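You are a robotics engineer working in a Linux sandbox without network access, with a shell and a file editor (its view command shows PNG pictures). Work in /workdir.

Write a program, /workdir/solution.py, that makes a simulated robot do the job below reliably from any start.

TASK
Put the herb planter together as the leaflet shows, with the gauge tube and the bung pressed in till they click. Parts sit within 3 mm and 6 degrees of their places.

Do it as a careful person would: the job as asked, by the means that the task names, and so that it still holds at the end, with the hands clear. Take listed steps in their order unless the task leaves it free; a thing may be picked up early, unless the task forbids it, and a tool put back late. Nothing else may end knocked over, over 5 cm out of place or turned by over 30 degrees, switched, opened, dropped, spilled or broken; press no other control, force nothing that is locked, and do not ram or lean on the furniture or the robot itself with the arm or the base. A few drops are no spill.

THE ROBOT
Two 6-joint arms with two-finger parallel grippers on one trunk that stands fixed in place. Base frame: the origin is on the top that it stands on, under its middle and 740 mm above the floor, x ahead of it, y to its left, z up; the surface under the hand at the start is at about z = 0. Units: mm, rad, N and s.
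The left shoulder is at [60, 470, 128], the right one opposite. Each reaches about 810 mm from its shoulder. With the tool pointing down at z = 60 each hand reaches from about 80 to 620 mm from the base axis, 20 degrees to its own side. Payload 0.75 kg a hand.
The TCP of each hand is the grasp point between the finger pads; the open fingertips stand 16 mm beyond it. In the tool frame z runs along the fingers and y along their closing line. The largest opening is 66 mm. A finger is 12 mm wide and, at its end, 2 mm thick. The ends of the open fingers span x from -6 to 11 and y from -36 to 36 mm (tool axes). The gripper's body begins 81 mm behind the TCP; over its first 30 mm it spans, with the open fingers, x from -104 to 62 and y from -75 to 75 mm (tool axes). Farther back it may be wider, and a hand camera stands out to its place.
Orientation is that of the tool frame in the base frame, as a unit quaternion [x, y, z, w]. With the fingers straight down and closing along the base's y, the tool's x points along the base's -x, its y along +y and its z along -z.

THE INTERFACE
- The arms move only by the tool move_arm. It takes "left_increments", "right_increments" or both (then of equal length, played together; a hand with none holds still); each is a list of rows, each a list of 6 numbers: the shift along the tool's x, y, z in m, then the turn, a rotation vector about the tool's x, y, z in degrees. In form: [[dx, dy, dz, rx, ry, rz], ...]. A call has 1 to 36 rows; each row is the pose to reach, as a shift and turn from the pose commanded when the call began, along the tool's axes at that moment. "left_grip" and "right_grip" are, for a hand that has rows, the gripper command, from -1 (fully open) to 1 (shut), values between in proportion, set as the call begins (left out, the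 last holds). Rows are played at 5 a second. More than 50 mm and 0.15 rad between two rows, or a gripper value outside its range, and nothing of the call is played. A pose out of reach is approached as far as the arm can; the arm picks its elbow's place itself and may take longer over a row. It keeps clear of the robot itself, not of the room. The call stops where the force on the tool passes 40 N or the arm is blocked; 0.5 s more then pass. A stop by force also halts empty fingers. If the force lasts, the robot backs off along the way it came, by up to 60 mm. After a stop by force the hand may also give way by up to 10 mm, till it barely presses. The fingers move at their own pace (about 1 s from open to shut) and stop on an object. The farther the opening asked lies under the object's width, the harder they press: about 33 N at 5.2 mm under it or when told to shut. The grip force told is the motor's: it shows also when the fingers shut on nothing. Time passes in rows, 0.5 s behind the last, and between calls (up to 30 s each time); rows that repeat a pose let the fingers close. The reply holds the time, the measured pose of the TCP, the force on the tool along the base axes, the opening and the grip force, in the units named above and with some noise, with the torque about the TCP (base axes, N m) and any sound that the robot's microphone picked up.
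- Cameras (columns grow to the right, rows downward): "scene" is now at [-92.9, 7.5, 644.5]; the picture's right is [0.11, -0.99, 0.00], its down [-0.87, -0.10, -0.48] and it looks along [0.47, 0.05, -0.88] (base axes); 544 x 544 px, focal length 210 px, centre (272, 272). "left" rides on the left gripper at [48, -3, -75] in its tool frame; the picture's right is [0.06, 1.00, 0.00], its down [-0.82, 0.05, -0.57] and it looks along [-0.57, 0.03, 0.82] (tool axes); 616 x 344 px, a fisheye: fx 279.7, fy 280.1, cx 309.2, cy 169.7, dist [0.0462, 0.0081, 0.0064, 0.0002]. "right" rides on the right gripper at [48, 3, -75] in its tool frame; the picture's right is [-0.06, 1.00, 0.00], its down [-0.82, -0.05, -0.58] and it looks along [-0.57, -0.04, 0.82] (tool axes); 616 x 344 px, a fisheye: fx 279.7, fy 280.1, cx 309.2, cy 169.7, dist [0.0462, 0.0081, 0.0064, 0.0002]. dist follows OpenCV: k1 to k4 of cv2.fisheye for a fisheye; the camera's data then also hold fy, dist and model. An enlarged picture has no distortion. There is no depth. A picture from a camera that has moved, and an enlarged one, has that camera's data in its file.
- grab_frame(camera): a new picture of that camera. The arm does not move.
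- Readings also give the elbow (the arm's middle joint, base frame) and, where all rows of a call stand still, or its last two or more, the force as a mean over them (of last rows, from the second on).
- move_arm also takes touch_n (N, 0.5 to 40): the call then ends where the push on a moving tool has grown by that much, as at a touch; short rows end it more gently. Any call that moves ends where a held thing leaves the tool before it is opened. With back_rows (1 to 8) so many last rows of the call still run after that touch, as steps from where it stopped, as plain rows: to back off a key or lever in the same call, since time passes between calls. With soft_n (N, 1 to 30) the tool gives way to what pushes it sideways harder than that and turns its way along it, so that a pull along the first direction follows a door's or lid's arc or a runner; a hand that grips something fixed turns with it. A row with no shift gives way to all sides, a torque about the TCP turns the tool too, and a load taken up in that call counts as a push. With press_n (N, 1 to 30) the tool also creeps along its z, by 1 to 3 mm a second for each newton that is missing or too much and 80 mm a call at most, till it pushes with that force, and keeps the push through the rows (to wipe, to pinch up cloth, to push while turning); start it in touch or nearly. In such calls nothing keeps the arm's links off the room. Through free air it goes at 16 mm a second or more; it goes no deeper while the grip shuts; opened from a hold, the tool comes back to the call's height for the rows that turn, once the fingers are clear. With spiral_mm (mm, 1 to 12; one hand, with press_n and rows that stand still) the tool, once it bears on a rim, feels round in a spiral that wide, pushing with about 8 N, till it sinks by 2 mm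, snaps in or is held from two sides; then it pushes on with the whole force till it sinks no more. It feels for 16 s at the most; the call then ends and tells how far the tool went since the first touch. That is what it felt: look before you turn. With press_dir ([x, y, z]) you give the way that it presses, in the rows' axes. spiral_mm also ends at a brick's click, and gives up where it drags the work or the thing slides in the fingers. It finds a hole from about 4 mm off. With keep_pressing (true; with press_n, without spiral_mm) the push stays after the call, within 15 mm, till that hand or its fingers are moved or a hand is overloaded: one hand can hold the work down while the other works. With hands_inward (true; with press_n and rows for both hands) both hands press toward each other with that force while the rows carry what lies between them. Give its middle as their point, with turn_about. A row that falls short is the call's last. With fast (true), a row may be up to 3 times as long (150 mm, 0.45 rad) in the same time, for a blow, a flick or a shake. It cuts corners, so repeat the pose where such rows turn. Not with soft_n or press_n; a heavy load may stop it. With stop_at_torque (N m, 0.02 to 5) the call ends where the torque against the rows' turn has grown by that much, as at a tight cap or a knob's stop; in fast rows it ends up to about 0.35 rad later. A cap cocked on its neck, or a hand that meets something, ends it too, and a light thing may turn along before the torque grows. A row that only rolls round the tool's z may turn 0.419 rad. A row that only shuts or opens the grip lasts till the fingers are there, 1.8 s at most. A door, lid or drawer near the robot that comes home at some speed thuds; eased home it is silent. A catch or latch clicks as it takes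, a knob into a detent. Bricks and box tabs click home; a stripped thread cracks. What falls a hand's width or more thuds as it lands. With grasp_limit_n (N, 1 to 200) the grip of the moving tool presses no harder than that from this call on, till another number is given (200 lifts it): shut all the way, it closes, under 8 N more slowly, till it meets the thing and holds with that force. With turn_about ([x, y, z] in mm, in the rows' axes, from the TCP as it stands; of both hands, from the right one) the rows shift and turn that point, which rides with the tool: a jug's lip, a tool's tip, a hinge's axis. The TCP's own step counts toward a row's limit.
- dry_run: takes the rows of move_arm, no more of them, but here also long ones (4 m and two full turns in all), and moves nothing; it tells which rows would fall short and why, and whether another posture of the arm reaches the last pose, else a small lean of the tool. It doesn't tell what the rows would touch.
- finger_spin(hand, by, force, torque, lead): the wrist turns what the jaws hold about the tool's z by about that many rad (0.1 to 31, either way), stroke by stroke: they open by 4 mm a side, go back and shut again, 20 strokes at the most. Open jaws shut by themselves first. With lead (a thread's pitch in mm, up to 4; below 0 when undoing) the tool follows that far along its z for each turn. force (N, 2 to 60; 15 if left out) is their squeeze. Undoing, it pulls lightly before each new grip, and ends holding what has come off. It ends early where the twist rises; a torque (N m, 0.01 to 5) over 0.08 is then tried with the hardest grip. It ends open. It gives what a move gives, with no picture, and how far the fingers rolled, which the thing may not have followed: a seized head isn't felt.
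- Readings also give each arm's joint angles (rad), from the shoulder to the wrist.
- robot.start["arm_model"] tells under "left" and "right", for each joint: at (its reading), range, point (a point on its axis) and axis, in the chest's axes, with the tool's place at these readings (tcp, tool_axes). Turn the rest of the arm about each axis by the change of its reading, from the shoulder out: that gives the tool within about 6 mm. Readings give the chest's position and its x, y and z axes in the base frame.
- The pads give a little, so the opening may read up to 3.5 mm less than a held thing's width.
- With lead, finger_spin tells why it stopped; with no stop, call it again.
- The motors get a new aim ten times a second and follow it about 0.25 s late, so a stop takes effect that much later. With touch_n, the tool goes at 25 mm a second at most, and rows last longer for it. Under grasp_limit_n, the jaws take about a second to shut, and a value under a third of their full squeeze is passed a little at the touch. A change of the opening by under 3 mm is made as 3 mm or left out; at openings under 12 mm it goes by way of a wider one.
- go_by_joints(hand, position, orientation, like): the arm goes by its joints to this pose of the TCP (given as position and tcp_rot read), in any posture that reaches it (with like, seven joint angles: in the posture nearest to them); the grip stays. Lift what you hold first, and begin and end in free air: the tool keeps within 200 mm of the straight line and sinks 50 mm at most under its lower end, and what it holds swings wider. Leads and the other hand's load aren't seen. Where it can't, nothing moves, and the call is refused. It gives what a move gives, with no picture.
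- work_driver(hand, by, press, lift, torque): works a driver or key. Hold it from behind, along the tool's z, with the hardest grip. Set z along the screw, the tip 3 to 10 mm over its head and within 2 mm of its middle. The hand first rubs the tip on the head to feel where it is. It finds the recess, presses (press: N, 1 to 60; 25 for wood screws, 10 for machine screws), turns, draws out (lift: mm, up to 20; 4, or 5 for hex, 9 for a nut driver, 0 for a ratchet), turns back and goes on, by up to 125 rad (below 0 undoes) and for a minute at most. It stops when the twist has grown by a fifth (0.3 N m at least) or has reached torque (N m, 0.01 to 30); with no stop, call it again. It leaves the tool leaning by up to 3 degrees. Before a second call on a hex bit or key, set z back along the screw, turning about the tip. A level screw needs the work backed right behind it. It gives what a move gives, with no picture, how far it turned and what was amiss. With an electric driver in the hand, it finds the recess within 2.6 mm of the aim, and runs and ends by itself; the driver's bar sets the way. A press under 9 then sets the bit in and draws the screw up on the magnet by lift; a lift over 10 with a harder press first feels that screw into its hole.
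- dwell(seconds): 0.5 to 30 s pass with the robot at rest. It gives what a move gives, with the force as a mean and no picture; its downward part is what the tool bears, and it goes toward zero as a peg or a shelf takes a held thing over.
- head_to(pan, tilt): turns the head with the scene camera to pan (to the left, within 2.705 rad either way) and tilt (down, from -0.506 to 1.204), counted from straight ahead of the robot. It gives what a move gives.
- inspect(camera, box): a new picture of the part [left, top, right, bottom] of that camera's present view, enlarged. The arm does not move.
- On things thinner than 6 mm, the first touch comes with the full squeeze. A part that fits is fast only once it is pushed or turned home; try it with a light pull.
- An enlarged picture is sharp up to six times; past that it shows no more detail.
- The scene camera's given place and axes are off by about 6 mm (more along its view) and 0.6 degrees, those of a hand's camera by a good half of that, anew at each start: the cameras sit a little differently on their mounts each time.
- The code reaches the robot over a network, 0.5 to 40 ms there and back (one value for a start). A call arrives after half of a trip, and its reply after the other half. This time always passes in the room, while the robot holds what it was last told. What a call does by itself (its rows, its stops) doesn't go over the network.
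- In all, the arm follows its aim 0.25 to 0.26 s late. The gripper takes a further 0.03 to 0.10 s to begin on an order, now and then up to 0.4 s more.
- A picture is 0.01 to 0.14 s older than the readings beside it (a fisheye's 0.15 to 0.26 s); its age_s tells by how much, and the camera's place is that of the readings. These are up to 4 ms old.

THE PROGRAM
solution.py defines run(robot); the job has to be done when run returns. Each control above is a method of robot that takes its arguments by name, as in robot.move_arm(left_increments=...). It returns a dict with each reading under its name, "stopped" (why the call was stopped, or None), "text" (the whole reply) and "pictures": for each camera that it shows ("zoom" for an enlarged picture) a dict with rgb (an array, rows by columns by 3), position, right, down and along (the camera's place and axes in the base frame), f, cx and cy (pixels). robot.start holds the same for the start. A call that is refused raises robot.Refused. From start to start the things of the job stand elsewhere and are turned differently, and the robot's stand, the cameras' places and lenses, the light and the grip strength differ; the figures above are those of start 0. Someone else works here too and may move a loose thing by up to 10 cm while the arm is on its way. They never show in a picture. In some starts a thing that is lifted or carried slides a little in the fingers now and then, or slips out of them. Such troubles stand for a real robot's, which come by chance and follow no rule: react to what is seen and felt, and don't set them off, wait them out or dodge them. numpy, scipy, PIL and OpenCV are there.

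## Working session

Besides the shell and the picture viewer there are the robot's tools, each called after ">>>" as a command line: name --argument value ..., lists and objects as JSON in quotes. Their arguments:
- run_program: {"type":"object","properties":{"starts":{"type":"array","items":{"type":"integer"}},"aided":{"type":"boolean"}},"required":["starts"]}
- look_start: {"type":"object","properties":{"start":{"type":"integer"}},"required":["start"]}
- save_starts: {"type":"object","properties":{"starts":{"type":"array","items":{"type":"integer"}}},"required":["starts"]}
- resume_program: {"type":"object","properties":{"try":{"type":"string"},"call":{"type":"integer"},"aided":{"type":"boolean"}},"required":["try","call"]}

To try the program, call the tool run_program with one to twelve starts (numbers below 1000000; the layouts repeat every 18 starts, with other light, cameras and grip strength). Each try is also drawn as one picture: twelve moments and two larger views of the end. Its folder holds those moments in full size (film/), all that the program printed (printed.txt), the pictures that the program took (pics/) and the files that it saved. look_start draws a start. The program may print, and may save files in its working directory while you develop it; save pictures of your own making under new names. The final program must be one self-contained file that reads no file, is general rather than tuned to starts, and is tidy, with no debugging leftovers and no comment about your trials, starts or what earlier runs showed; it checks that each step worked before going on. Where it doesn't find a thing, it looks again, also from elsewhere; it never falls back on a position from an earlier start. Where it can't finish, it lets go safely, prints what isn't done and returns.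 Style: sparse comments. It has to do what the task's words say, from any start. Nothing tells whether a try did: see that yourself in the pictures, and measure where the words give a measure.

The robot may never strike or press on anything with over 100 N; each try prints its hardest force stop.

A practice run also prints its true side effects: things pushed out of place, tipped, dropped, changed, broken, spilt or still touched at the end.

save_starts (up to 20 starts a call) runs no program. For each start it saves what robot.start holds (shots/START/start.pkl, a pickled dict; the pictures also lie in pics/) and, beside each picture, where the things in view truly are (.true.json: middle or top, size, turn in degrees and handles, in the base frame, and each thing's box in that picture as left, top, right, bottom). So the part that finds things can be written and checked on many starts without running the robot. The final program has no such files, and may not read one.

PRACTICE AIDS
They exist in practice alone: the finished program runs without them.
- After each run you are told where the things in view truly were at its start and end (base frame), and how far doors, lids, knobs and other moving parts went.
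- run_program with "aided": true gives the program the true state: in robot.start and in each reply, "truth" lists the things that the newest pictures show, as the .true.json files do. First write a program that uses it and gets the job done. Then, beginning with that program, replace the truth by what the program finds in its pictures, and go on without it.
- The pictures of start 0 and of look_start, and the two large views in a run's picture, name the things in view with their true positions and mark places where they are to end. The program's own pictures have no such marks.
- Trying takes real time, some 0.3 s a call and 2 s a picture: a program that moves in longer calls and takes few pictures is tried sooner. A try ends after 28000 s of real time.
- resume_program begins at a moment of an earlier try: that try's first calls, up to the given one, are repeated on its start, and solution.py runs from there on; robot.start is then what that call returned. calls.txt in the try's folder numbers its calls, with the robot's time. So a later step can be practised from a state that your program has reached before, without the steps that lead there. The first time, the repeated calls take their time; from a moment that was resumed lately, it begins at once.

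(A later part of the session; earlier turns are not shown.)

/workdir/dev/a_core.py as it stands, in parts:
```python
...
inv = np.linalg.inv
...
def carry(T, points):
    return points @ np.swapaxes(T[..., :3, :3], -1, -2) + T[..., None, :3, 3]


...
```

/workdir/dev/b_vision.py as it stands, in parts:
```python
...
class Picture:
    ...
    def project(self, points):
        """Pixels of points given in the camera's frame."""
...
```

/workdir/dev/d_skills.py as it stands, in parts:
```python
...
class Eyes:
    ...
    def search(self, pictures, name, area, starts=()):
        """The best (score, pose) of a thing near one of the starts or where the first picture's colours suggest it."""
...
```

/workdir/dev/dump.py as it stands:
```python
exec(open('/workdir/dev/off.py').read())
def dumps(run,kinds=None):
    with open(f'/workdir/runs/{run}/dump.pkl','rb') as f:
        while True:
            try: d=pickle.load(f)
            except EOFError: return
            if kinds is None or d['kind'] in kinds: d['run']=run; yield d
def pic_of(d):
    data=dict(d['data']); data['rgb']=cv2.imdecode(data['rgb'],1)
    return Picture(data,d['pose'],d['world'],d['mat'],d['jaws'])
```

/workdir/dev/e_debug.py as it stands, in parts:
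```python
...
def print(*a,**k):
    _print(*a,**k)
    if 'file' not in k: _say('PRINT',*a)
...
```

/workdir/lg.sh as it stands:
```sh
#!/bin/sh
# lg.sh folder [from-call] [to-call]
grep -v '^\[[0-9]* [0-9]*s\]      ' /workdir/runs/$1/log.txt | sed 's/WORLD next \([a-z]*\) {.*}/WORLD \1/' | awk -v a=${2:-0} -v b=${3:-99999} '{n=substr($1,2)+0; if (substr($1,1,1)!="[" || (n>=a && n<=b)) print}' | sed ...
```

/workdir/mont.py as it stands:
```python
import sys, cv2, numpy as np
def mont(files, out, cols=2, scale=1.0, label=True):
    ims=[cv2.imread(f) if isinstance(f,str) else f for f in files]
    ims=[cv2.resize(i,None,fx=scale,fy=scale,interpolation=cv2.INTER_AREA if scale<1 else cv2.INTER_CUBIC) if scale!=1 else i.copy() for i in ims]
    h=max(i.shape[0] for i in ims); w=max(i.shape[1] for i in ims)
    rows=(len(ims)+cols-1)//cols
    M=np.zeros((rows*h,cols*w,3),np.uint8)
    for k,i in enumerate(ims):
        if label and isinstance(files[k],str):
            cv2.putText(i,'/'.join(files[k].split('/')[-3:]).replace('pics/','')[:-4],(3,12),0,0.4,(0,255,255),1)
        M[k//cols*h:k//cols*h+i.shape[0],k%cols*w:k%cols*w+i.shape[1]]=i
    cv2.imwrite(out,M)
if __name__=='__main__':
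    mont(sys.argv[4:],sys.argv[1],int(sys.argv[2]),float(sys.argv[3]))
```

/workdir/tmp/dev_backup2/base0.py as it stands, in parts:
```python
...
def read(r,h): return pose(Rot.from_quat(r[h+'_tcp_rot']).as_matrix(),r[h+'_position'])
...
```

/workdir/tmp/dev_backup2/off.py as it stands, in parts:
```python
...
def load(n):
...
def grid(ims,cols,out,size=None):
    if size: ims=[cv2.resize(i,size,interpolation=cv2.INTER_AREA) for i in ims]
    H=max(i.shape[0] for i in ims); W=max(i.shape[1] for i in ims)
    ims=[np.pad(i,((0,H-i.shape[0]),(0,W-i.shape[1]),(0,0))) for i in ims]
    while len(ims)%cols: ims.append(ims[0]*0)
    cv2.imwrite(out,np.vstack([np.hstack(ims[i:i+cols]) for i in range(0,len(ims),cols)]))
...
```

View /workdir/runs/017_start40/film.png

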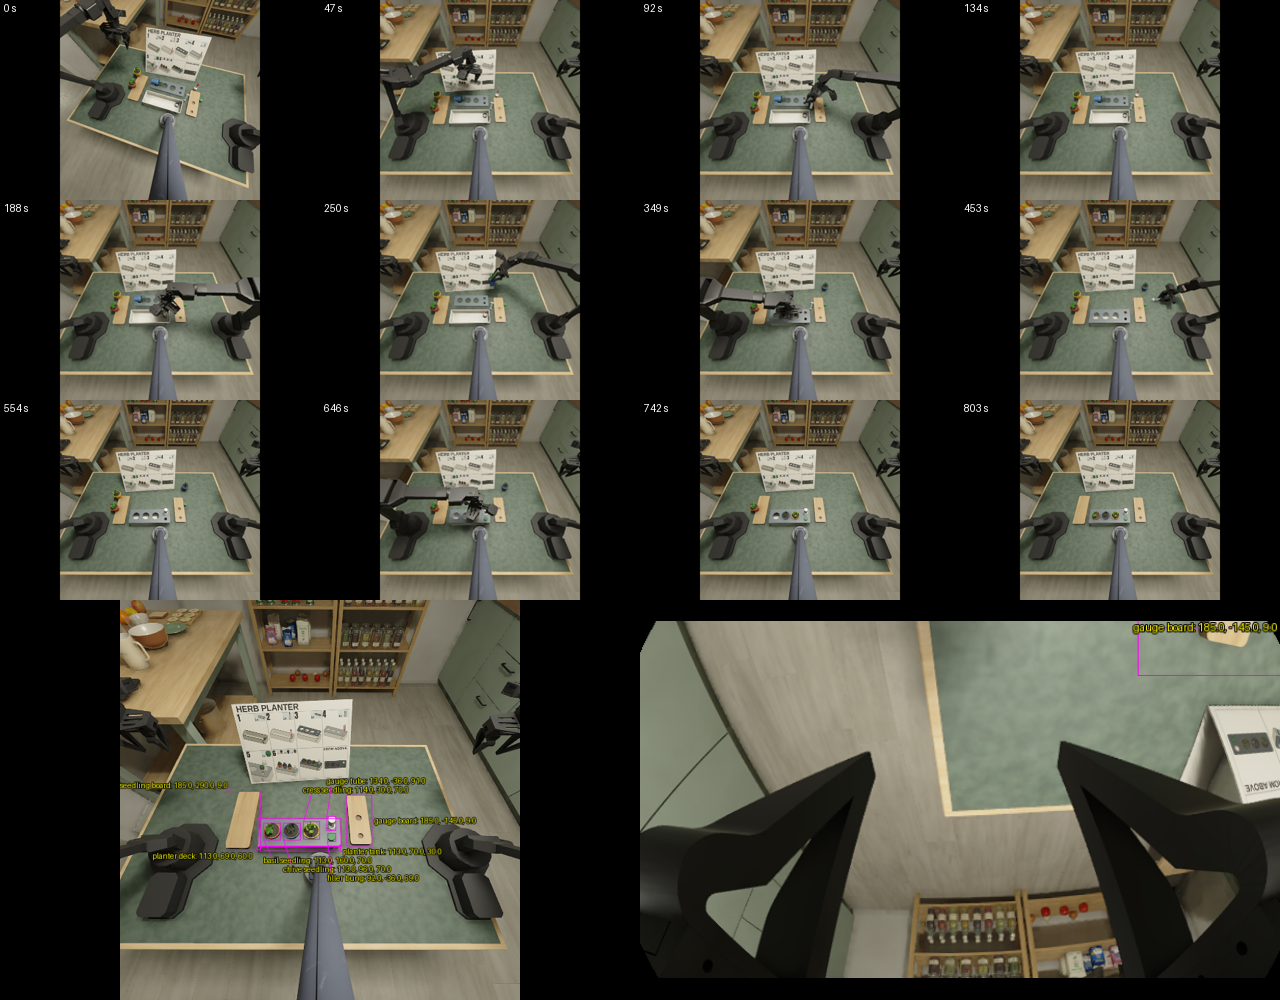

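```bash
cd /workdir && cat dev/off.py | head -60; cat dev/mkset.py
```

```text
import pickle,glob,sys,time
exec(open('/workdir/dev/a_core.py').read()); exec(open('/workdir/dev/b_vision.py').read()); exec(open('/workdir/dev/c_plan.py').read())
from scipy.optimize import least_squares
np.set_printoptions(precision=2,suppress=True,linewidth=200)
NAMES={'planter tank':'tank','planter deck':'deck','basil seedling':'basil','chive seedling':'chive','cress seedling':'cress','level float':'float','gauge tube':'tube','filler bung':'bung','planter leaflet':'leaflet','gauge board':'gauge board','seedling board':'seedling board'}
def load(n):
    d=pickle.load(open(sorted(glob.glob(f'/workdir/runs/0[01][019]_start{n}/data.pkl'))[-1],'rb'))
    for e in d:
        for p in e.get('pics',[])+([e['pic']] if 'pic' in e else []): p['rgb']=cv2.imdecode(p['rgb'],1)
    tr={}
    for e in d:
        for t in e.get('truth',[]): tr.setdefault(NAMES[t['name']],t)
    for f in glob.glob(f'/workdir/shots/{n%18}/pics/*scene.true.json'):
        import json
        j=json.load(open(f)); j=j if isinstance(j,list) else j.get('things',j.get('truth'))
        for t in j:
            if t['name'] in NAMES: tr.setdefault(NAMES[t['name']],t)
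    return d,tr
def truepose(n,t,flip=False):
    c=np.array(t['centre'],float); h=SHAPES[n].high[2]
    if t['tilt']<30: return flat(c[0],c[1],np.radians(t['yaw']),round(t['foot_top_z'][0]))
    return shift(c)@spin(2,np.radians(t['yaw']+(90 if flip else -90)))@spin(1,np.radians(t['tilt']))@shift([0,0,-h/2])
def draw(pic,world,names=None,sc=1,camera=None,col=(0,0,255)):
    im=cv2.resize(np.ascontiguousarray(pic.rgb[...,::-1].astype(np.uint8)),None,fx=sc,fy=sc,interpolation=cv2.INTER_CUBIC)
    C=pic.pose if camera is None else camera
    for n in names or world:
        if not SHAPES[n].faces: continue
        T=inv(C)@world[n]; P=outline(SHAPES[n],inv(T)[:3,3],2.5)[0]; P=P[pic.shows(world,carry(world[n],P),C)]
        for u in pic.project(carry(T,P)): cv2.circle(im,tuple(np.round(((u+0.5)*sc-0.5)*8).astype(int).tolist()),int(4*sc),col,-1,cv2.LINE_AA,3)
    return im
def grid(ims,cols,out,size=None):
    if size: ims=[cv2.resize(i,size,interpolation=cv2.INTER_AREA) for i in ims]
    H=max(i.shape[0] for i in ims); W=max(i.shape[1] for i in ims)
    ims=[np.pad(i,((0,H-i.shape[0]),(0,W-i.shape[1]),(0,0))) for i in ims]
    while len(ims)%cols: ims.append(ims[0]*0)
    cv2.imwrite(out,np.vstack([np.hstack(ims[i:i+cols]) for i in range(0,len(ims),cols)]))
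class R0: pass
def arms_of(n):
    r=R0(); r.start=pickle.load(open(f'/workdir/shots/{n%18}/start.pkl','rb')); A={k:Arm(r,k) for k in('left','right')}
    for a in A.values(): a.shoulder=np.array([60,470*a.side,128.])
    return A
def nominal(a,e):
    M=inv(a.links(e['q'])[1])@camera_pose(e['pic']); M[:3,3]=48,-3*a.side,-75; return M
def views(n):
    "scene picture and all hand pictures with their calibrated poses"
    d,tr=load(n); A=arms_of(n); cal=pickle.load(open('/workdir/tmp/cal1.pkl','rb')); B=pickle.load(open('/workdir/tmp/ba18.pkl' if n<27 else '/workdir/tmp/ba27.pkl','rb'))[n]
    p=d[0]['pics']; data=stitch(p[0],p[1:3]); sc=Picture(data,B['scene'],{'stand':np.eye(4)}); V=iter(B['views']); out=[]
    for e in d[1:]:
        if e['kind'] in('survey','jaws'): continue
        a=A[e['arm']]; x=cal[n,e['arm']]; M=nominal(a,e)@twist(x[:6]); y=x[12:]
        P=shift(y[:3]+a.shoulder)@twist([0,0,0,y[3],y[4],0])@shift(-a.shoulder)@a.links(e['q']+x[6:12])[1]@M
        if e['kind']=='calib': P=next(V)['pose']
        j=(inv(M),66); pic=Picture(e['pic'],P,B['world'],out[-1].mat if out else MAT,j); pic.kind=e['kind']; pic.arm=e['arm']; out.append(pic)
    return sc,out,dict(B['world']),tr
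exec(open('/workdir/dev/dump.py').read())
W=pickle.load(open('tmp/w2.pkl','rb')); S=[]
for n in range(18,36):
    d,tr=load(n); B=pickle.load(open('/workdir/tmp/ba18.pkl' if n<27 else '/workdir/tmp/ba27.pkl','rb'))[n]
    p=d[0]['pics']; data=stitch(p[0],p[1:3]); data['rgb']=cv2.imencode('.png',data['rgb'])[1]
    S.append(dict(run=str(n),data=data,pose=B['scene'],world={**W[n],'stand':np.eye(4)},mat=MAT,jaws=None))
for run in sorted(glob.glob('runs/*/dump.pkl')):
    D=list(dumps(run.split('/')[1],['world']))
    if D: S+=[D[0]]+([D[-1]] if D[-1]['name'] in POTS else [])
pickle.dump(S,open('tmp/scenes.pkl','wb')); print(len(S))
```

```bash
cd /workdir && cat > dev/lf.py <<'EOF'
exec(open('/workdir/dev/dump.py').read())
S=pickle.load(open('tmp/scenes.pkl','rb')); ims=[]
for d in S[:18]:
    p=pic_of(d); T=d['world']['leaflet']
    xs=np.linspace(-210,210,420); ts=np.linspace(0.5,0,140)
    P=np.array([[[x,96*t-96,265*t] for x in xs] for t in ts])
    px=p.project(carry(inv(p.pose)@T,P.reshape(-1,3))).reshape(140,420,2).astype(np.float32)
    ims.append(cv2.remap(p.rgb[...,::-1].copy(),px,None,cv2.INTER_CUBIC))
grid(ims,3,'tmp/leaflets.png')
EOF
python3 dev/lf.py
```

```text
(no output)
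```

View /workdir/tmp/leaflets.png

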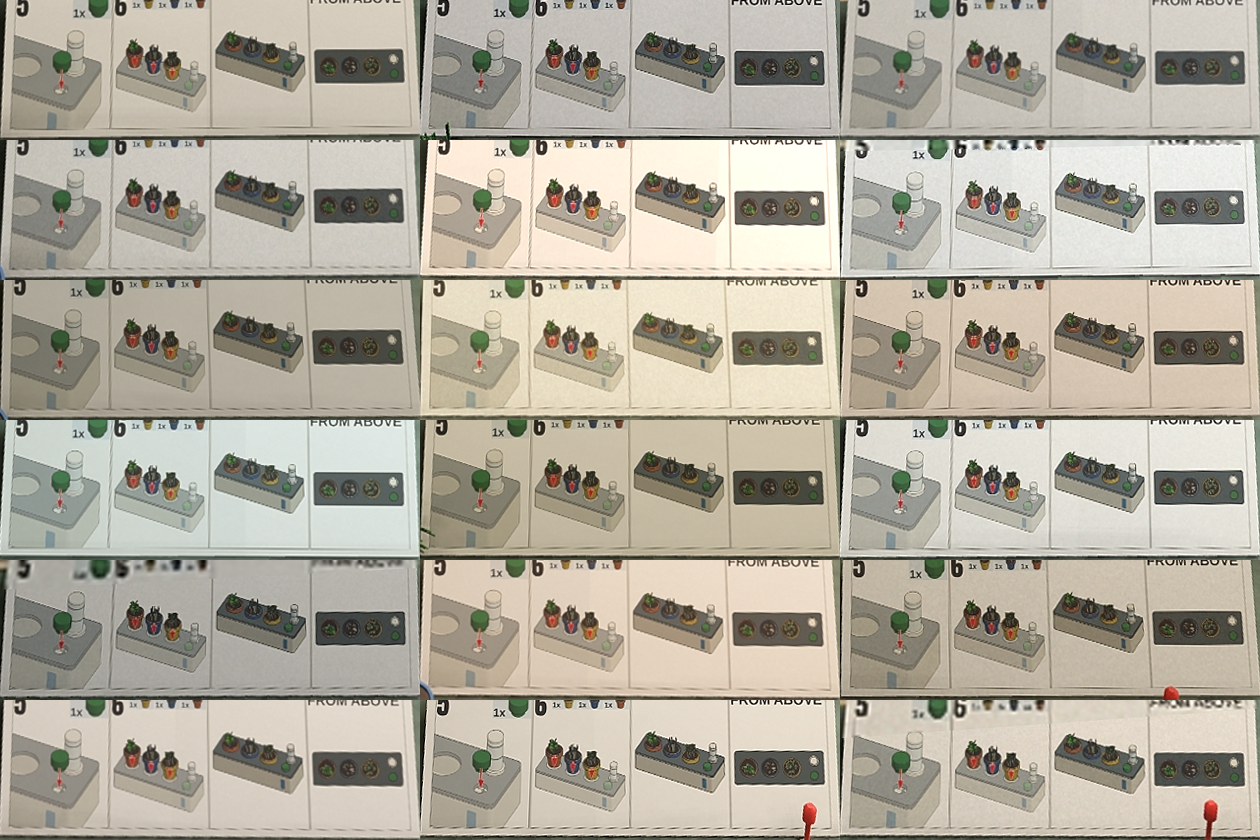

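>>> run_program --starts '[36,37,38,39,47,48,49,50,51,52,53]' --aided true

```text
start 36: the simulator could not run this start; take another

start 37: the program ran to its end; ended at 955 s after 708 calls; force stops 0; side effects: none; picture: runs/018_start37/film.png
truly, at the start (base frame, mm): planter tank middle [159.0, 28.0, 30.0], turned -71.0 degrees; planter deck middle [319.0, 21.0, 7.0], turned -89.0 degrees; basil seedling middle [227.0, 255.0, 62.0], turned -15.0 degrees; chive seedling middle [324.0, 210.0, 62.0], turned 85.0 degrees; cress seedling middle [31.0, 255.0, 27.0], turned -103.0 degrees; level float middle [221.0, -126.0, 45.0], turned -36.0 degrees; gauge tube middle [281.0, -277.0, 13.0], turned -118.0 degrees; filler bung middle [297.0, -131.0, 13.0], turned -3.0 degrees; gauge board middle [235.0, -195.0, 9.0], turned -90.0 degrees; planter leaflet middle [505.0, 60.0, 133.0], turned -89.0 degrees; seedling board middle [235.0, 240.0, 9.0], turned -90.0 degrees
truly, at the end (base frame, mm): planter tank middle [153.0, 7.0, 30.0], turned -73.0 degrees; planter deck middle [153.0, 6.0, 60.0], turned -73.0 degrees; basil seedling middle [126.0, 94.0, 70.0], turned 82.0 degrees; chive seedling middle [144.0, 32.0, 70.0], turned -151.0 degrees; cress seedling middle [164.0, -30.0, 70.0], turned -28.0 degrees; level float middle [203.0, -87.0, 49.0], turned -167.0 degrees; gauge tube middle [203.0, -88.0, 91.0], turned -86.0 degrees; filler bung middle [163.0, -100.0, 69.0], turned 151.0 degrees; seedling board middle [235.0, 240.0, 9.0], turned -90.0 degrees; gauge board middle [235.0, -195.0, 9.0], turned -90.0 degrees
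the planter is put together

start 38: the simulator could not run this start; take another

start 39: the program ran to its end; ended at 734 s after 545 calls; force stops 0; side effects: none; picture: runs/018_start39/film.png
truly, at the start (base frame, mm): planter tank middle [128.0, 5.0, 30.0], turned 83.0 degrees; planter deck middle [260.0, 20.0, 7.0], turned -90.0 degrees; basil seedling middle [190.0, 204.0, 62.0], turned 26.0 degrees; chive seedling middle [278.0, 261.0, 62.0], turned -104.0 degrees; cress seedling middle [102.0, 240.0, 62.0], turned -90.0 degrees; level float middle [194.0, -302.0, 12.0], turned -179.0 degrees; gauge tube middle [198.0, -191.0, 43.0], turned -91.0 degrees; filler bung middle [128.0, -190.0, 21.0], turned -91.0 degrees; planter leaflet middle [443.0, 66.0, 133.0], turned -86.0 degrees; gauge board middle [198.0, -191.0, 9.0], turned -91.0 degrees; seedling board middle [185.0, 240.0, 9.0], turned -90.0 degrees
truly, at the end (base frame, mm): planter tank middle [128.0, 3.0, 30.0], turned 83.0 degrees; planter deck middle [129.0, 3.0, 60.0], turned 83.0 degrees; basil seedling middle [119.0, -89.0, 70.0], turned -90.0 degrees; chive seedling middle [126.0, -25.0, 70.0], turned 108.0 degrees; cress seedling middle [133.0, 41.0, 70.0], turned -145.0 degrees; level float middle [120.0, 109.0, 49.0], turned 129.0 degrees; gauge tube middle [121.0, 109.0, 91.0], turned 43.0 degrees; filler bung middle [163.0, 104.0, 69.0], turned -119.0 degrees; seedling board middle [185.0, 240.0, 9.0], turned -90.0 degrees; gauge board middle [198.0, -191.0, 9.0], turned -91.0 degrees
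the planter is put together

start 47: the program ran to its end; ended at 770 s after 598 calls; force stops 0; side effects: none; picture: runs/018_start47/film.png
truly, at the start (base frame, mm): planter tank middle [162.0, 20.0, 30.0], turned -79.0 degrees; planter deck middle [324.0, 13.0, 7.0], turned -89.0 degrees; basil seedling middle [263.0, 279.0, 62.0], turned 20.0 degrees; chive seedling middle [325.0, 110.0, 33.0], turned 163.0 degrees; cress seedling middle [145.0, 261.0, 62.0], turned -54.0 degrees; level float middle [236.0, -229.0, 63.0], turned 86.0 degrees; gauge tube middle [185.0, -262.0, 13.0], turned -89.0 degrees; filler bung middle [165.0, -195.0, 21.0], turned -90.0 degrees; planter leaflet middle [492.0, 31.0, 133.0], turned -89.0 degrees; seedling board middle [235.0, 240.0, 9.0], turned -90.0 degrees; gauge board middle [235.0, -195.0, 9.0], turned -90.0 degrees
truly, at the end (base frame, mm): planter tank middle [162.0, 19.0, 30.0], turned -79.0 degrees; planter deck middle [163.0, 19.0, 60.0], turned -79.0 degrees; basil seedling middle [146.0, 109.0, 70.0], turned -101.0 degrees; chive seedling middle [158.0, 45.0, 70.0], turned 173.0 degrees; cress seedling middle [171.0, -18.0, 70.0], turned 23.0 degrees; level float middle [202.0, -80.0, 49.0], turned 119.0 degrees; gauge tube middle [203.0, -81.0, 91.0], turned -58.0 degrees; filler bung middle [161.0, -89.0, 69.0], turned -42.0 degrees; seedling board middle [235.0, 240.0, 9.0], turned -90.0 degrees; gauge board middle [235.0, -194.0, 9.0], turned -90.0 degrees
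the planter is put together

start 48: the program ran to its end; ended at 881 s after 660 calls; force stops 0; side effects: none; picture: runs/018_start48/film.png
truly, at the start (base frame, mm): planter tank middle [277.0, 19.0, 30.0], turned -90.0 degrees; planter deck middle [391.0, 22.0, 7.0], turned -91.0 degrees; basil seedling middle [268.0, 382.0, 27.0], turned -179.0 degrees; chive seedling middle [405.0, 211.0, 62.0], turned 26.0 degrees; cress seedling middle [165.0, 172.0, 27.0], turned -61.0 degrees; level float middle [403.0, -100.0, 17.0], turned -3.0 degrees; gauge tube middle [274.0, -131.0, 13.0], turned 85.0 degrees; filler bung middle [268.0, -196.0, 21.0], turned -90.0 degrees; gauge board middle [338.0, -196.0, 9.0], turned -90.0 degrees; planter leaflet middle [604.0, 49.0, 133.0], turned -94.0 degrees; seedling board middle [335.0, 240.0, 9.0], turned -90.0 degrees
truly, at the end (base frame, mm): planter tank middle [279.0, 17.0, 30.0], turned -90.0 degrees; planter deck middle [279.0, 17.0, 60.0], turned -90.0 degrees; basil seedling middle [279.0, 108.0, 70.0], turned -34.0 degrees; chive seedling middle [280.0, 43.0, 70.0], turned 71.0 degrees; cress seedling middle [279.0, -22.0, 70.0], turned -3.0 degrees; level float middle [300.0, -88.0, 49.0], turned 28.0 degrees; gauge tube middle [299.0, -88.0, 91.0], turned 11.0 degrees; filler bung middle [257.0, -88.0, 69.0], turned 177.0 degrees; seedling board middle [335.0, 240.0, 9.0], turned -90.0 degrees; gauge board middle [338.0, -196.0, 9.0], turned -90.0 degrees
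the planter is put together

start 49: the program ran to its end; ended at 976 s after 737 calls; force stops 0; side effects: none; picture: runs/018_start49/film.png
truly, at the start (base frame, mm): planter tank middle [194.0, -15.0, 30.0], turned -84.0 degrees; planter deck middle [355.0, -42.0, 7.0], turned 94.0 degrees; basil seedling middle [285.0, 190.0, 62.0], turned -90.0 degrees; chive seedling middle [363.0, 169.0, 62.0], turned 93.0 degrees; cress seedling middle [189.0, 174.0, 62.0], turned -107.0 degrees; level float middle [311.0, -260.0, 63.0], turned 154.0 degrees; gauge tube middle [359.0, -192.0, 13.0], turned -99.0 degrees; filler bung middle [265.0, -181.0, 12.0], turned -4.0 degrees; planter leaflet middle [536.0, -29.0, 133.0], turned -86.0 degrees; gauge board middle [285.0, -245.0, 9.0], turned -90.0 degrees; seedling board middle [285.0, 190.0, 9.0], turned -90.0 degrees
truly, at the end (base frame, mm): planter tank middle [194.0, -15.0, 30.0], turned -84.0 degrees; planter deck middle [194.0, -16.0, 60.0], turned -84.0 degrees; basil seedling middle [185.0, 75.0, 70.0], turned -101.0 degrees; chive seedling middle [192.0, 10.0, 70.0], turned 35.0 degrees; cress seedling middle [198.0, -54.0, 70.0], turned 126.0 degrees; level float middle [225.0, -118.0, 49.0], turned -178.0 degrees; gauge tube middle [225.0, -118.0, 91.0], turned -30.0 degrees; filler bung middle [183.0, -123.0, 69.0], turned -74.0 degrees; gauge board middle [285.0, -245.0, 9.0], turned -90.0 degrees; seedling board middle [285.0, 190.0, 9.0], turned -90.0 degrees
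the bung is not where it was
the planter is put together

start 50: the program ran to its end; ended at 687 s after 525 calls; force stops 0; side effects: none; picture: runs/018_start50/film.png
truly, at the start (base frame, mm): planter tank middle [210.0, -43.0, 30.0], turned -88.0 degrees; planter deck middle [368.0, -32.0, 7.0], turned -98.0 degrees; basil seedling middle [270.0, 156.0, 62.0], turned -179.0 degrees; chive seedling middle [373.0, 165.0, 62.0], turned -100.0 degrees; cress seedling middle [195.0, 222.0, 62.0], turned 82.0 degrees; level float middle [375.0, -218.0, 63.0], turned -141.0 degrees; gauge tube middle [287.0, -240.0, 43.0], turned -92.0 degrees; filler bung middle [218.0, -237.0, 21.0], turned -92.0 degrees; seedling board middle [284.0, 192.0, 9.0], turned -89.0 degrees; planter leaflet middle [550.0, -132.0, 133.0], turned -89.0 degrees; gauge board middle [287.0, -240.0, 9.0], turned -92.0 degrees
truly, at the end (base frame, mm): planter tank middle [210.0, -44.0, 30.0], turned -88.0 degrees; planter deck middle [211.0, -45.0, 60.0], turned -88.0 degrees; basil seedling middle [207.0, 47.0, 70.0], turned 50.0 degrees; chive seedling middle [210.0, -19.0, 70.0], turned -165.0 degrees; cress seedling middle [212.0, -83.0, 70.0], turned 137.0 degrees; level float middle [234.0, -149.0, 49.0], turned 61.0 degrees; gauge tube middle [235.0, -149.0, 91.0], turned 89.0 degrees; filler bung middle [193.0, -151.0, 69.0], turned 159.0 degrees; gauge board middle [287.0, -240.0, 9.0], turned -92.0 degrees; seedling board middle [284.0, 192.0, 9.0], turned -89.0 degrees
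the planter is put together

start 51: the program ran to its end; ended at 826 s after 625 calls; force stops 0; side effects: none; picture: runs/018_start51/film.png
truly, at the start (base frame, mm): planter tank middle [148.0, -9.0, 30.0], turned -97.0 degrees; planter deck middle [302.0, -6.0, 7.0], turned -90.0 degrees; basil seedling middle [235.0, 190.0, 62.0], turned -90.0 degrees; chive seedling middle [331.0, 277.0, 27.0], turned 162.0 degrees; cress seedling middle [135.0, 228.0, 62.0], turned -45.0 degrees; level float middle [315.0, -219.0, 63.0], turned 54.0 degrees; gauge tube middle [235.0, -245.0, 43.0], turned -90.0 degrees; filler bung middle [219.0, -298.0, 12.0], turned -114.0 degrees; seedling board middle [235.0, 190.0, 9.0], turned -90.0 degrees; planter leaflet middle [487.0, -23.0, 133.0], turned -85.0 degrees; gauge board middle [235.0, -245.0, 9.0], turned -90.0 degrees
truly, at the end (base frame, mm): planter tank middle [148.0, -10.0, 30.0], turned -97.0 degrees; planter deck middle [149.0, -11.0, 60.0], turned -97.0 degrees; basil seedling middle [159.0, 80.0, 70.0], turned 149.0 degrees; chive seedling middle [152.0, 16.0, 70.0], turned -95.0 degrees; cress seedling middle [145.0, -48.0, 70.0], turned -79.0 degrees; level float middle [157.0, -117.0, 49.0], turned 78.0 degrees; gauge tube middle [157.0, -117.0, 91.0], turned -79.0 degrees; filler bung middle [115.0, -112.0, 69.0], turned 172.0 degrees; gauge board middle [234.0, -246.0, 9.0], turned -90.0 degrees; seedling board middle [235.0, 190.0, 9.0], turned -90.0 degrees
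the fingers met something on the way to the deck
the chive is not where it was
the chive did not find its place
the chive slid in the fingers
the left arm: stopped in row 30 (left hand): the held thing left the tool; the commanded pose is now the measured one
the planter is put together

start 52: the program ran to its end; ended at 602 s after 492 calls; force stops 0; side effects: none; picture: runs/018_start52/film.png
truly, at the start (base frame, mm): planter tank middle [166.0, 15.0, 30.0], turned -93.0 degrees; planter deck middle [316.0, 28.0, 7.0], turned -89.0 degrees; basil seedling middle [236.0, 247.0, 62.0], turned 11.0 degrees; chive seedling middle [346.0, 248.0, 62.0], turned 91.0 degrees; cress seedling middle [143.0, 252.0, 62.0], turned -128.0 degrees; level float middle [351.0, -184.0, 45.0], turned 127.0 degrees; gauge tube middle [235.0, -195.0, 43.0], turned -90.0 degrees; filler bung middle [165.0, -195.0, 21.0], turned -90.0 degrees; planter leaflet middle [496.0, -30.0, 133.0], turned -95.0 degrees; seedling board middle [242.0, 228.0, 9.0], turned -91.0 degrees; gauge board middle [235.0, -195.0, 9.0], turned -90.0 degrees
truly, at the end (base frame, mm): planter tank middle [166.0, 14.0, 30.0], turned -93.0 degrees; planter deck middle [166.0, 13.0, 60.0], turned -93.0 degrees; basil seedling middle [171.0, 106.0, 70.0], turned -103.0 degrees; chive seedling middle [168.0, 40.0, 70.0], turned -61.0 degrees; cress seedling middle [165.0, -25.0, 70.0], turned -84.0 degrees; level float middle [181.0, -92.0, 49.0], turned 137.0 degrees; gauge tube middle [181.0, -92.0, 91.0], turned -116.0 degrees; filler bung middle [139.0, -90.0, 69.0], turned 157.0 degrees; seedling board middle [242.0, 228.0, 9.0], turned -91.0 degrees; gauge board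 middle [235.0, -194.0, 9.0], turned -90.0 degrees
the planter is put together

start 53: the simulator could not run this start; take another
```

```bash
cd /workdir; ls runs | grep 018; free -m; df -h /workdir | tail -1; cat > sm.sh <<'EOF'
#!/bin/sh
# sm.sh folders... : only what looks unusual
for f in "$@"; do echo "== $f"; python3 - "$f" <<'PY'
import sys,re
L=open(f'/workdir/runs/{sys.argv[1]}/log.txt').read().split('\n'); mv=[]
for l in L:
    l=re.sub(r' +',' ',l); w=l.split(' ')
    if len(w)<4: continue
    k=w[2]; show=False
    if k=='MOVE': mv.append(w[3][0:2]+':'+w[4][:4])
    m=re.search(r'support ([\d.]+) agree ([\d.]+) moved \[.*?\] ([\d.]+)',l)
    if m: show=float(m[1])<0.52 or float(m[3])>4
    if k in('PRINT','seek') and 'put together' not in l or 'Trace' in l or 'Error' in l: show=True
    if k=='TEXT' and 'snap' not in l: show=True
    if k=='examine' and w[4]=='False': show=True
    if k=='find':
        m=re.search(r'find ([a-z ]+) ([\d.]+) (\d)',l); show=m[1] not in('leaflet',) and (float(m[2])<0.42)
    if k=='calib': show=min(map(float,re.findall(r'\d+',l.split('calib')[1])))<55
    if show: print(l[:170])
print(' '.join(mv), L[-2])
PY
done
EOF
chmod +x sm.sh; ./sm.sh $(ls runs | grep -E '^01[78]' | while read f; do [ -f runs/$f/log.txt ] && echo $f; done)
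```

```text
018_start36
018_start37
018_start38
018_start39
018_start47
018_start48
018_start49
018_start50
018_start51
018_start52
018_start53
               total        used        free      shared  buff/cache   available
Mem:            3984         280        3775          13         105        3704
Swap:              0           0           0
/dev/vda        252G  3.6G   78G   5% /
== 017_start40
[164 258s] held chive support 0.77 agree 0.76 moved [-1.1 3. -2. ] 4.4 [-0.5 0.3 4.2 0.1 1.6 -0.1] d016_held_chive.jpg
[186 287s] fetch deck support 0.19 agree 0.07 moved [ 0.9 0. -0.1] 1.6 d019_fetch_deck.jpg
[186 287s] PRINT the deck is not where it was
fi:floa pu:chiv fi:deck fi:deck pu:tube pu:tube fi:tube fi:bung fi:cres fi:chiv fi:basi [649 803s] END cpu 81
== 017_start43
[101 188s] base tank support 0.49 agree 0.17 moved [ 0.5 0.3 -0.1] 0.6 d012_base_tank.jpg
fi:floa fi:deck fi:tube pu:bung fi:bung pr:bung fi:cres fi:chiv fi:basi [596 714s] END cpu 64
== 017_start44
pu:floa fi:floa fi:deck fi:tube pu:bung fi:bung fi:cres fi:chiv fi:basi [607 725s] END cpu 68
== 017_start46
[562 673s] held basil support 0.53 agree 0.30 moved [-1.3 1.4 -4.7] 5.2 [-3.4 -0. 3.8 0.1 -0.1 0. ] d047_held_basil.jpg
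fi:floa fi:deck fi:tube pu:bung fi:bung fi:cres pu:chiv fi:chiv fi:basi [601 721s] END cpu 68
== 018_start36
pu:floa fi:floa fi:deck sh:tube pu:tube fi:tube fi:bung [423 545s] shut err [-0.3  0.1  0.1] [ 0.3 -0.1 -0.1] F [0.3 1.1 3.1] open 22.4 clicks 1
== 018_start37
[484 624s] held cress support 0.49 agree 0.23 moved [ 0.3 0.9 -3.8] 4.0 [-2. 0.1 3.3 -0. -0.4 -0. ] d037_held_cress.jpg
[510 656s] find cress 0.23 1 [135.2 -64.9 83.2] moved 84.6 tilt 78
[510 656s] examine cress False cress err [ -5.6 5.3 -20.9] tilt 0/37 z [34.0, 149.0] d039_exam_cress.jpg
[510 656s] find cress 0.26 0 [172.9 -17.5 26.5] moved 11.5 tilt 0
[548 719s] held cress support 0.59 agree 0.81 moved [0.1 1.7 1.6] 4.8 [-0.9 -0.3 -1.5 -0.5 6. 0. ] d044_held_cress.jpg
[647 849s] find cress 0.31 0 [158.5 -32.3 26.2] moved 1.9 tilt 0
[704 938s] find cress 0.31 0 [158.5 -32.4 26.2] moved 0.3 tilt 0
fi:floa fi:deck pu:tube fi:tube pu:bung fi:bung fi:cres fi:cres fi:chiv fi:basi [708 955s] END cpu 133
== 018_start38
pu:floa fi:floa fi:deck fi:tube pu:bung fi:bung fi:cres [444 555s] shut err [-0.1  0.4  0.6] [0.2 0.1 0.3] F [-1.3  2.3  0.4] open 52.8 clicks 0
== 018_start39
[487 649s] find cress 0.41 0 [135.2 38.1 26.3] moved 0.4 tilt 0
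pu:floa fi:floa fi:deck fi:tube fi:bung fi:cres fi:chiv fi:basi [545 733s] END cpu 117
== 018_start47
fi:floa pu:chiv fi:deck pu:tube fi:tube fi:bung fi:cres fi:chiv fi:basi [598 769s] END cpu 125
== 018_start48
[496 649s] held cress support 0.45 agree 0.24 moved [ 0.5 2.5 -1.6] 3.0 [-2.5 1.4 0.7 -0.1 0. -0. ] d040_held_cress.jpg
[620 820s] held basil support 0.61 agree 0.49 moved [-1.5 -2.6 -1.3] 6.3 [-0.5 0.4 1.5 -0. 7.1 -0. ] d051_held_basil.jpg
pu:floa fi:floa fi:deck sh:tube pu:tube fi:tube fi:bung fi:cres fi:chiv fi:basi [660 881s] END cpu 133
== 018_start49
[444 578s] fetch bung support 0.06 agree 0.00 moved [ 0.1 -0.1 0. ] 0.1 d039_fetch_bung.jpg
[444 578s] PRINT the bung is not where it was
fi:floa fi:deck sh:tube pu:tube fi:tube pu:bung pu:bung fi:bung fi:bung pr:bung fi:cres fi:chiv fi:basi [737 975s] END cpu 144
== 018_start50
fi:floa fi:deck fi:tube fi:bung fi:cres fi:chiv fi:basi [525 686s] END cpu 114
== 018_start51
[153 248s] PRINT the fingers met something on the way to the deck
[413 523s] PRINT the chive is not where it was
[446 568s] held chive support 0.44 agree 0.37 moved [ 3. -3.6 2. ] 5.2 [ 4.9 0.4 -0.4 -0. 0.2 0. ] d040_held_chive.jpg
[459 583s] PRINT the chive did not find its place
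[476 611s] held chive support 0.75 agree 0.65 moved [10. 1.6 2.2] 19.0 [ 2.4 -0.2 1.5 0.2 19. 0.1] d043_held_chive.jpg
[476 611s] PRINT the chive slid in the fingers
[551 729s] TEXT stopped in row 30 (left hand): the held thing left the tool; the commanded pose is now the measured one
[551 729s] PRINT the left arm: stopped in row 30 (left hand): the held thing left the tool; the commanded pose is now the measured one
fi:floa fi:deck fi:deck fi:tube fi:bung fi:cres fi:chiv fi:chiv pu:chiv fi:chiv fi:basi fi:basi [625 825s] END cpu 130
== 018_start52
[343 430s] held cress support 0.75 agree 0.74 moved [ 0.2 0.3 -6. ] 6.1 [-0.2 0.2 6. 0. 0.9 0. ] d029_held_cress.jpg
fi:floa fi:deck fi:tube fi:bung fi:cres fi:chiv fi:basi [492 600s] END cpu 116
== 018_start53
fi:floa fi:deck pu:tube fi:tube pu:bung fi:bung fi:cres [429 554s] shut err [ 0.6 -0.6  0.4] [-0.   0.2  0. ] F [ 0.2 -0.7 -0.5] open 52.8 clicks 0
```

```bash
cd /workdir && for s in 36 38 53; do echo "== $s"; ls runs/018_start$s | grep -v '\.jpg' | tr '\n' ' '; echo; tail -4 runs/018_start$s/log.txt | cut -c1-220; tail -3 runs/018_start$s/calls.txt 2>/dev/null | cut -c1-300; tail -3 runs/018_start$s/printed.txt 2>/dev/null; done; ls -la --time-style=full-iso runs/018_start*/log.txt; ls runs | tr '\n' ' '
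```

```text
== 36
dump.pkl log.txt pics printed.txt solution.py 
[407 522s] MOVE fit bung right to [146.8 -75.9  57. ] tilt 0 cost 4.4 lean 0 open 38.8 hover 40 80 tooltilt 0
[410 531s] fetch bung support 0.84 agree 0.85 moved [ 0.4 -0.1  0.2] 0.5  d035_fetch_bung.jpg
[422 542s] grasp err [-0.1  0.2  0.2] [ 0.2  0.  -0.1] F [0.9 2.2 1. ] open 39.0 clicks 1
[423 545s] shut err [-0.3  0.1  0.1] [ 0.3 -0.1 -0.1] F [0.3 1.1 3.1] open 22.4 clicks 1
== 38
dump.pkl log.txt pics printed.txt solution.py 
[427 533s] MOVE fit cress left to [203.9 -57.2  26.1] tilt 0 cost 4.5 lean 0 open 66.0 hover 40 80 tooltilt 0
[430 541s] fetch cress support 0.81 agree 0.62 moved [-0.5 -0.6  0.7] 1.4  d036_fetch_cress.jpg
[443 552s] grasp err [0.2 0.2 0.2] [0.1 0.1 0.3] F [ 1.2 -2.9 -1.4] open 66.0 clicks 0
[444 555s] shut err [-0.1  0.4  0.6] [0.2 0.1 0.3] F [-1.3  2.3  0.4] open 52.8 clicks 0
== 53
dump.pkl log.txt pics printed.txt solution.py 
[412 531s] MOVE fit cress left to [216.5 -17.3  26.1] tilt 0 cost 4.4 lean 0 open 66.0 hover 40 80 tooltilt 0
[415 540s] fetch cress support 0.79 agree 0.55 moved [-0.7 -1.2  0.5] 1.8  d036_fetch_cress.jpg
[428 551s] grasp err [ 0.1 -0.  -0.2] [0.2 0.2 0. ] F [-0.6  1.2 -3.1] open 65.9 clicks 0
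[429 554s] shut err [ 0.6 -0.6  0.4] [-0.   0.2  0. ] F [ 0.2 -0.7 -0.5] open 52.8 clicks 0
-rw-r--r-- 1 agent agent 11241 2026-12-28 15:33:30.027165175 +0000 runs/018_start36/log.txt
-rw-r--r-- 1 agent agent 16474 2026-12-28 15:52:02.799954721 +0000 runs/018_start37/log.txt
-rw-r--r-- 1 agent agent 10728 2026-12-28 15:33:38.648004308 +0000 runs/018_start38/log.txt
-rw-r--r-- 1 agent agent 13003 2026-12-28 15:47:37.683966627 +0000 runs/018_start39/log.txt
-rw-r--r-- 1 agent agent 14032 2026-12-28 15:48:05.283965388 +0000 runs/018_start47/log.txt
-rw-r--r-- 1 agent agent 16674 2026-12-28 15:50:41.531958371 +0000 runs/018_start48/log.txt
-rw-r--r-- 1 agent agent 19688 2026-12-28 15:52:02.302337834 +0000 runs/018_start49/log.txt
-rw-r--r-- 1 agent agent 12470 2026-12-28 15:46:29.159969705 +0000 runs/018_start50/log.txt
-rw-r--r-- 1 agent agent 16230 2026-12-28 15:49:16.711962180 +0000 runs/018_start51/log.txt
-rw-r--r-- 1 agent agent 12050 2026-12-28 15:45:02.215973609 +0000 runs/018_start52/log.txt
-rw-r--r-- 1 agent agent 10774 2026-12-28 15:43:54.527976649 +0000 runs/018_start53/log.txt
002_start1 003_start0 004_start0 004_start1 004_start2 004_start3 004_start4 004_start5 004_start6 004_start7 004_start8 005_start1 005_start10 005_start13 005_start2 005_start3 005_start4 006_start9 007_start1 008_start12 009_start18 009_start19 010_start18 010_start20 010_start21 010_start22 010_start23 010_start24 010_start25 010_start26 010_start27 011_start28 011_start29 011_start30 011_start31 011_start32 011_start33 011_start34 011_start35 012_start14 013_start1 013_start16 013_start6 013_start8 014_start8 015_start8 016_start40 016_start41 016_start42 016_start45 017_start40 017_start43 017_start44 017_start46 018_start36 018_start37 018_start38 018_start39 018_start47 018_start48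 018_start49 018_start50 018_start51 018_start52 018_start53 
```

```bash
cd /workdir && ./lg.sh 018_start51 140 160 170 | head -20; echo ...; ./lg.sh 018_start51 405 630 170 | grep -v -E "grasp err|push err"
```

```text
[140 230s] examine float True [ 156.4 -117.6 4.3] moved 1.0 float err [-0.7 -2. -0.2] tilt 1/0 z [4.0, 93.0] d013_exam_float.jpg
[140 230s] offseat float [0.6 0.3 0.6]
[140 230s] FITTED float float err [-1.2 -1.7 -0.5] tilt 0/0 z [4.0, 93.0]
[140 230s] WORLD deck d014_world.jpg
[140 230s] MOVE fit deck right to [148.8 -11. 53.1] tilt 0 cost 4.1 lean 0 open 38 hover 60 80 tooltilt 0
[143 238s] fetch deck support 0.84 agree 0.53 moved [-0.1 0.3 0.3] 0.7 d015_fetch_deck.jpg
[153 248s] PRINT the fingers met something on the way to the deck
...
[410 516s] examine cress True [145.4 -48.6 25.4] moved 1.5 cress err [ 0.4 -1.2 -0.6] tilt 0/0 z [26.0, 114.0] d034_exam_cress.jpg
[410 516s] offseat cress [1.5 0.7 0.4]
[410 516s] FITTED cress cress err [-0.8 -2.1 0.1] tilt 0/0 z [26.0, 114.0]
[410 516s] WORLD chive d035_world.jpg
[410 516s] MOVE fit chive left to [152.2 15.4 26.1] tilt 0 cost 9.6 lean 20 open 66.0 hover 40 80 tooltilt 20
[413 523s] fetch chive support 0.72 agree 0.15 moved [ 0.8 0.5 -0.1] 1.1 d036_fetch_chive.jpg
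[413 523s] PRINT the chive is not where it was
[420 532s] examine chive True [334.4 231.4 17.8] moved 0.5 chive err [ 2.1 -2.8 0.7] tilt 77/77 z [-19.0, 73.0] d037_exam_chive.jpg
[420 532s] WORLD chive d038_world.jpg
[420 532s] MOVE fit chive left to [152.2 15.4 26.1] tilt 0 cost 9.6 lean 20 open 66.0 hover 40 80 tooltilt 20
[423 539s] fetch chive support 0.73 agree 0.15 moved [0.7 0.4 0.1] 0.9 d039_fetch_chive.jpg
[434 551s] shut err [ 0.6 0.8 -1.1] [-0. -0.3 0.5] F [-1.2 -0.2 3.5] open 52.6 clicks 0
[446 568s] held chive support 0.44 agree 0.37 moved [ 3. -3.6 2. ] 5.2 [ 4.9 0.4 -0.4 -0. 0.2 0. ] d040_held_chive.jpg
[446 568s] base deck support 0.65 agree 0.32 moved [0.1 0.1 0.1] 0.2 d041_base_deck.jpg
[456 579s] entry err [-0.1 -0.1 -0.3] [-0. 0.1 0.1] F [ 0.9 -10.1 0. ] open 52.9 clicks 0
[459 583s] lowered err [ 3.2 -4.3 38.3] [-1.2 2.4 -0.6] F [-0.7 4.6 -0.3] open 52.7 clicks 0
[459 583s] PRINT the chive did not find its place
[468 596s] WORLD chive d042_world.jpg
[468 596s] MOVE put chive left to [285. 75. 0.] tilt 0 cost 3.6 lean 20 open 66.0 hover 0 40 tooltilt 19
[476 611s] held chive support 0.75 agree 0.65 moved [10. 1.6 2.2] 19.0 [ 2.4 -0.2 1.5 0.2 19. 0.1] d043_held_chive.jpg
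[476 611s] PRINT the chive slid in the fingers
[485 624s] WORLD chive d044_world.jpg
[485 624s] MOVE fit chive left to [152.5 15.1 26.1] tilt 0 cost 5.8 lean 20 open 66.0 hover 0 80 tooltilt 0
[493 640s] held chive support 0.78 agree 0.62 moved [ 0. -0.1 -0.1] 0.2 [ 0. -0.1 0.2 0.1 0.4 0. ] d045_held_chive.jpg
[493 640s] base deck support 0.74 agree 0.24 moved [-0.2 -0.1 0. ] 0.2 d046_base_deck.jpg
[498 646s] entry err [-0.1 0. -0.3] [-0. -0.2 0.1] F [ 2.5 -8.4 0.1] open 52.7 clicks 0
[511 659s] lowered err [ 0.2 -0.4 -0.8] [ 0.2 0.4 -0.4] F [-0.2 0.2 -0.9] open 52.6 clicks 0
[523 676s] examine chive True [153.1 14.1 25.9] moved 1.3 chive err [ 0.9 -2.1 -0.1] tilt 0/0 z [26.0, 114.0] d047_exam_chive.jpg
[526 685s] examine deck True [149.4 -12.3 53.1] moved 0.3 deck err [ 0.4 -1.3 -0.4] tilt 0/0 z [53.0, 66.0] d048_exam_deck.jpg
[526 685s] offseat chive [0.6 0.2 0.3]
[526 685s] FITTED chive chive err [ 0.7 -1.5 0.1] tilt 0/0 z [26.0, 114.0]
[526 685s] WORLD basil d049_world.jpg
[526 685s] MOVE fit basil left to [160.7 79. 26.1] tilt 0 cost 4.3 lean 0 open 66.0 hover 40 80 tooltilt 0
[530 696s] fetch basil support 0.78 agree 0.54 moved [-0.3 -0.1 0.3] 0.7 d050_fetch_basil.jpg
[546 717s] shut err [ 1.9 -0.7 1.5] [0.4 0.1 0.2] F [ 2.1 -2.8 0. ] open 52.6 clicks 0
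[551 729s] TEXT stopped in row 30 (left hand): the held thing left the tool; the commanded pose is now the measured one
[551 729s] PRINT the left arm: stopped in row 30 (left hand): the held thing left the tool; the commanded pose is now the measured one
[561 740s] find basil 0.67 0 [192.3 95.7 66.4] moved 51.4 tilt 0
[564 748s] examine basil True [192.2 96. 65.8] moved 0.7 basil err [ 1.2 -2.1 -0.2] tilt 0/0 z [66.0, 154.0] d051_exam_basil.jpg
[564 748s] WORLD basil d052_world.jpg
[564 748s] MOVE fit basil left to [160.7 79. 26.1] tilt 0 cost 4.3 lean 0 open 66.0 hover 40 80 tooltilt 0
[567 758s] fetch basil support 0.79 agree 0.60 moved [ 0.2 -0. 0.1] 0.5 d053_fetch_basil.jpg
[579 774s] shut err [-0.1 -0.1 0.4] [0. 0. 0.1] F [-0.4 3. -0.2] open 52.7 clicks 0
[591 787s] held basil support 0.77 agree 0.76 moved [ 0. -0.2 0.1] 0.3 [-0.6 0.2 -0.2 0.1 0.4 0. ] d054_held_basil.jpg
[591 787s] base deck support 0.80 agree 0.50 moved [-0.1 0.1 0. ] 0.2 d055_base_deck.jpg
[600 797s] entry err [-0.8 0.6 -0.4] [0.2 0.2 0. ] F [ 1.3 -3.4 -2.3] open 52.7 clicks 0
[613 810s] lowered err [-0.2 -0.7 -0.5] [-0.1 -0.3 0. ] F [ 0.3 -4.3 1.2] open 52.6 clicks 0
[625 825s] examine basil True [160.9 78. 25.7] moved 1.2 basil err [ 1.5 -1.8 -0.3] tilt 1/0 z [26.0, 114.0] d056_exam_basil.jpg
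[625 825s] offseat basil [0.9 0.4 0.6]
[625 825s] FITTED basil basil err [ 1.7 -1. 0.1] tilt 0/0 z [26.0, 114.0]
[625 825s] PRINT the planter is put together
[625 825s] END cpu 130
```

```bash
cd /workdir && R=runs/018_start51; python3 mont.py tmp/m.png 4 0.6 $R/d015_fetch_deck.jpg $R/d036_fetch_chive.jpg $R/d040_held_chive.jpg $R/d043_held_chive.jpg runs/018_start37/d037_held_cress.jpg runs/018_start37/d039_exam_cress.jpg runs/018_start37/d044_held_cress.jpg runs/018_start48/d040_held_cress.jpg runs/018_start48/d051_held_basil.jpg runs/017_start46/d047_held_basil.jpg runs/018_start52/d029_held_cress.jpg runs/017_start40/d016_held_chive.jpg; ./lg.sh 018_start37 455 570 170 | grep -v -E "grasp err|push err"
```

```text
[457 581s] find leaflet 0.34 0 [502.9 61.8 -0. ] moved 1.3 tilt 0
[457 581s] WORLD cress d035_world.jpg
[457 581s] MOVE fit cress left to [164.2 -10.9 26.1] tilt 0 cost 10.0 lean 20 open 66.0 hover 40 80 tooltilt 20
[460 589s] fetch cress support 0.80 agree 0.54 moved [ 0.3 -0.1 0.2] 0.5 d036_fetch_cress.jpg
[472 605s] shut err [-0.5 -0.5 0.2] [ 0.1 -0.1 -0.1] F [2.9 2.8 3.3] open 52.6 clicks 0
[484 624s] held cress support 0.49 agree 0.23 moved [ 0.3 0.9 -3.8] 4.0 [-2. 0.1 3.3 -0. -0.4 -0. ] d037_held_cress.jpg
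[484 624s] base deck support 0.78 agree 0.22 moved [0.2 1.2 0. ] 1.2 d038_base_deck.jpg
[491 631s] entry err [-0.3 -1.3 0.2] [0.4 0.1 0.2] F [-3. 7.7 -1.2] open 52.6 clicks 0
[498 639s] lowered err [ 1.6 -3.1 15.9] [0.5 1. 0.5] F [0.6 3.1 5.4] open 52.6 clicks 0
[510 656s] find deck 0.63 0 [145.9 4.9 53.1] moved 23.7 tilt 0
[510 656s] find leaflet 0.34 0 [502.9 61.8 -0. ] moved 1.2 tilt 0
[510 656s] find cress 0.23 1 [135.2 -64.9 83.2] moved 84.6 tilt 78
[510 656s] examine cress False cress err [ -5.6 5.3 -20.9] tilt 0/37 z [34.0, 149.0] d039_exam_cress.jpg
[510 656s] find cress 0.26 0 [172.9 -17.5 26.5] moved 11.5 tilt 0
[513 667s] examine deck True [145.9 5.1 53.1] moved 0.3 deck err [-6.1 -1.9 -0.4] tilt 0/0 z [53.0, 66.0] d040_exam_deck.jpg
[516 672s] find cress 0.47 1 [145.5 -45. 59.1] moved 51.9 tilt 44
[516 672s] examine cress True [145.5 -45. 59.1] moved 51.9 cress err [-7.5 -4.4 -0.4] tilt 44/37 z [34.0, 149.0] d041_exam_cress.jpg
[516 672s] offseat cress [ 2. 33. 44.4]
[516 672s] WORLD cress d042_world.jpg
[516 672s] MOVE fit cress left to [157. -31.2 26.1] tilt 0 cost 5.5 lean 0 open 66.0 hover 60 80 tooltilt 0
[519 681s] fetch cress support 0.70 agree 0.39 moved [0.9 2.1 0.5] 2.4 d043_fetch_cress.jpg
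[536 702s] shut err [-0.4 0.2 0.4] [ 0.1 -0.2 0. ] F [-0.7 0.7 0. ] open 53.0 clicks 0
[548 719s] held cress support 0.59 agree 0.81 moved [0.1 1.7 1.6] 4.8 [-0.9 -0.3 -1.5 -0.5 6. 0. ] d044_held_cress.jpg
[548 719s] base deck support 0.68 agree 0.22 moved [-0.8 0.4 -0. ] 0.9 d045_base_deck.jpg
[559 732s] entry err [ 0.7 -0.3 0.5] [-0.2 -0.2 0.1] F [ 0.8 -2.4 0.6] open 53.0 clicks 0
```

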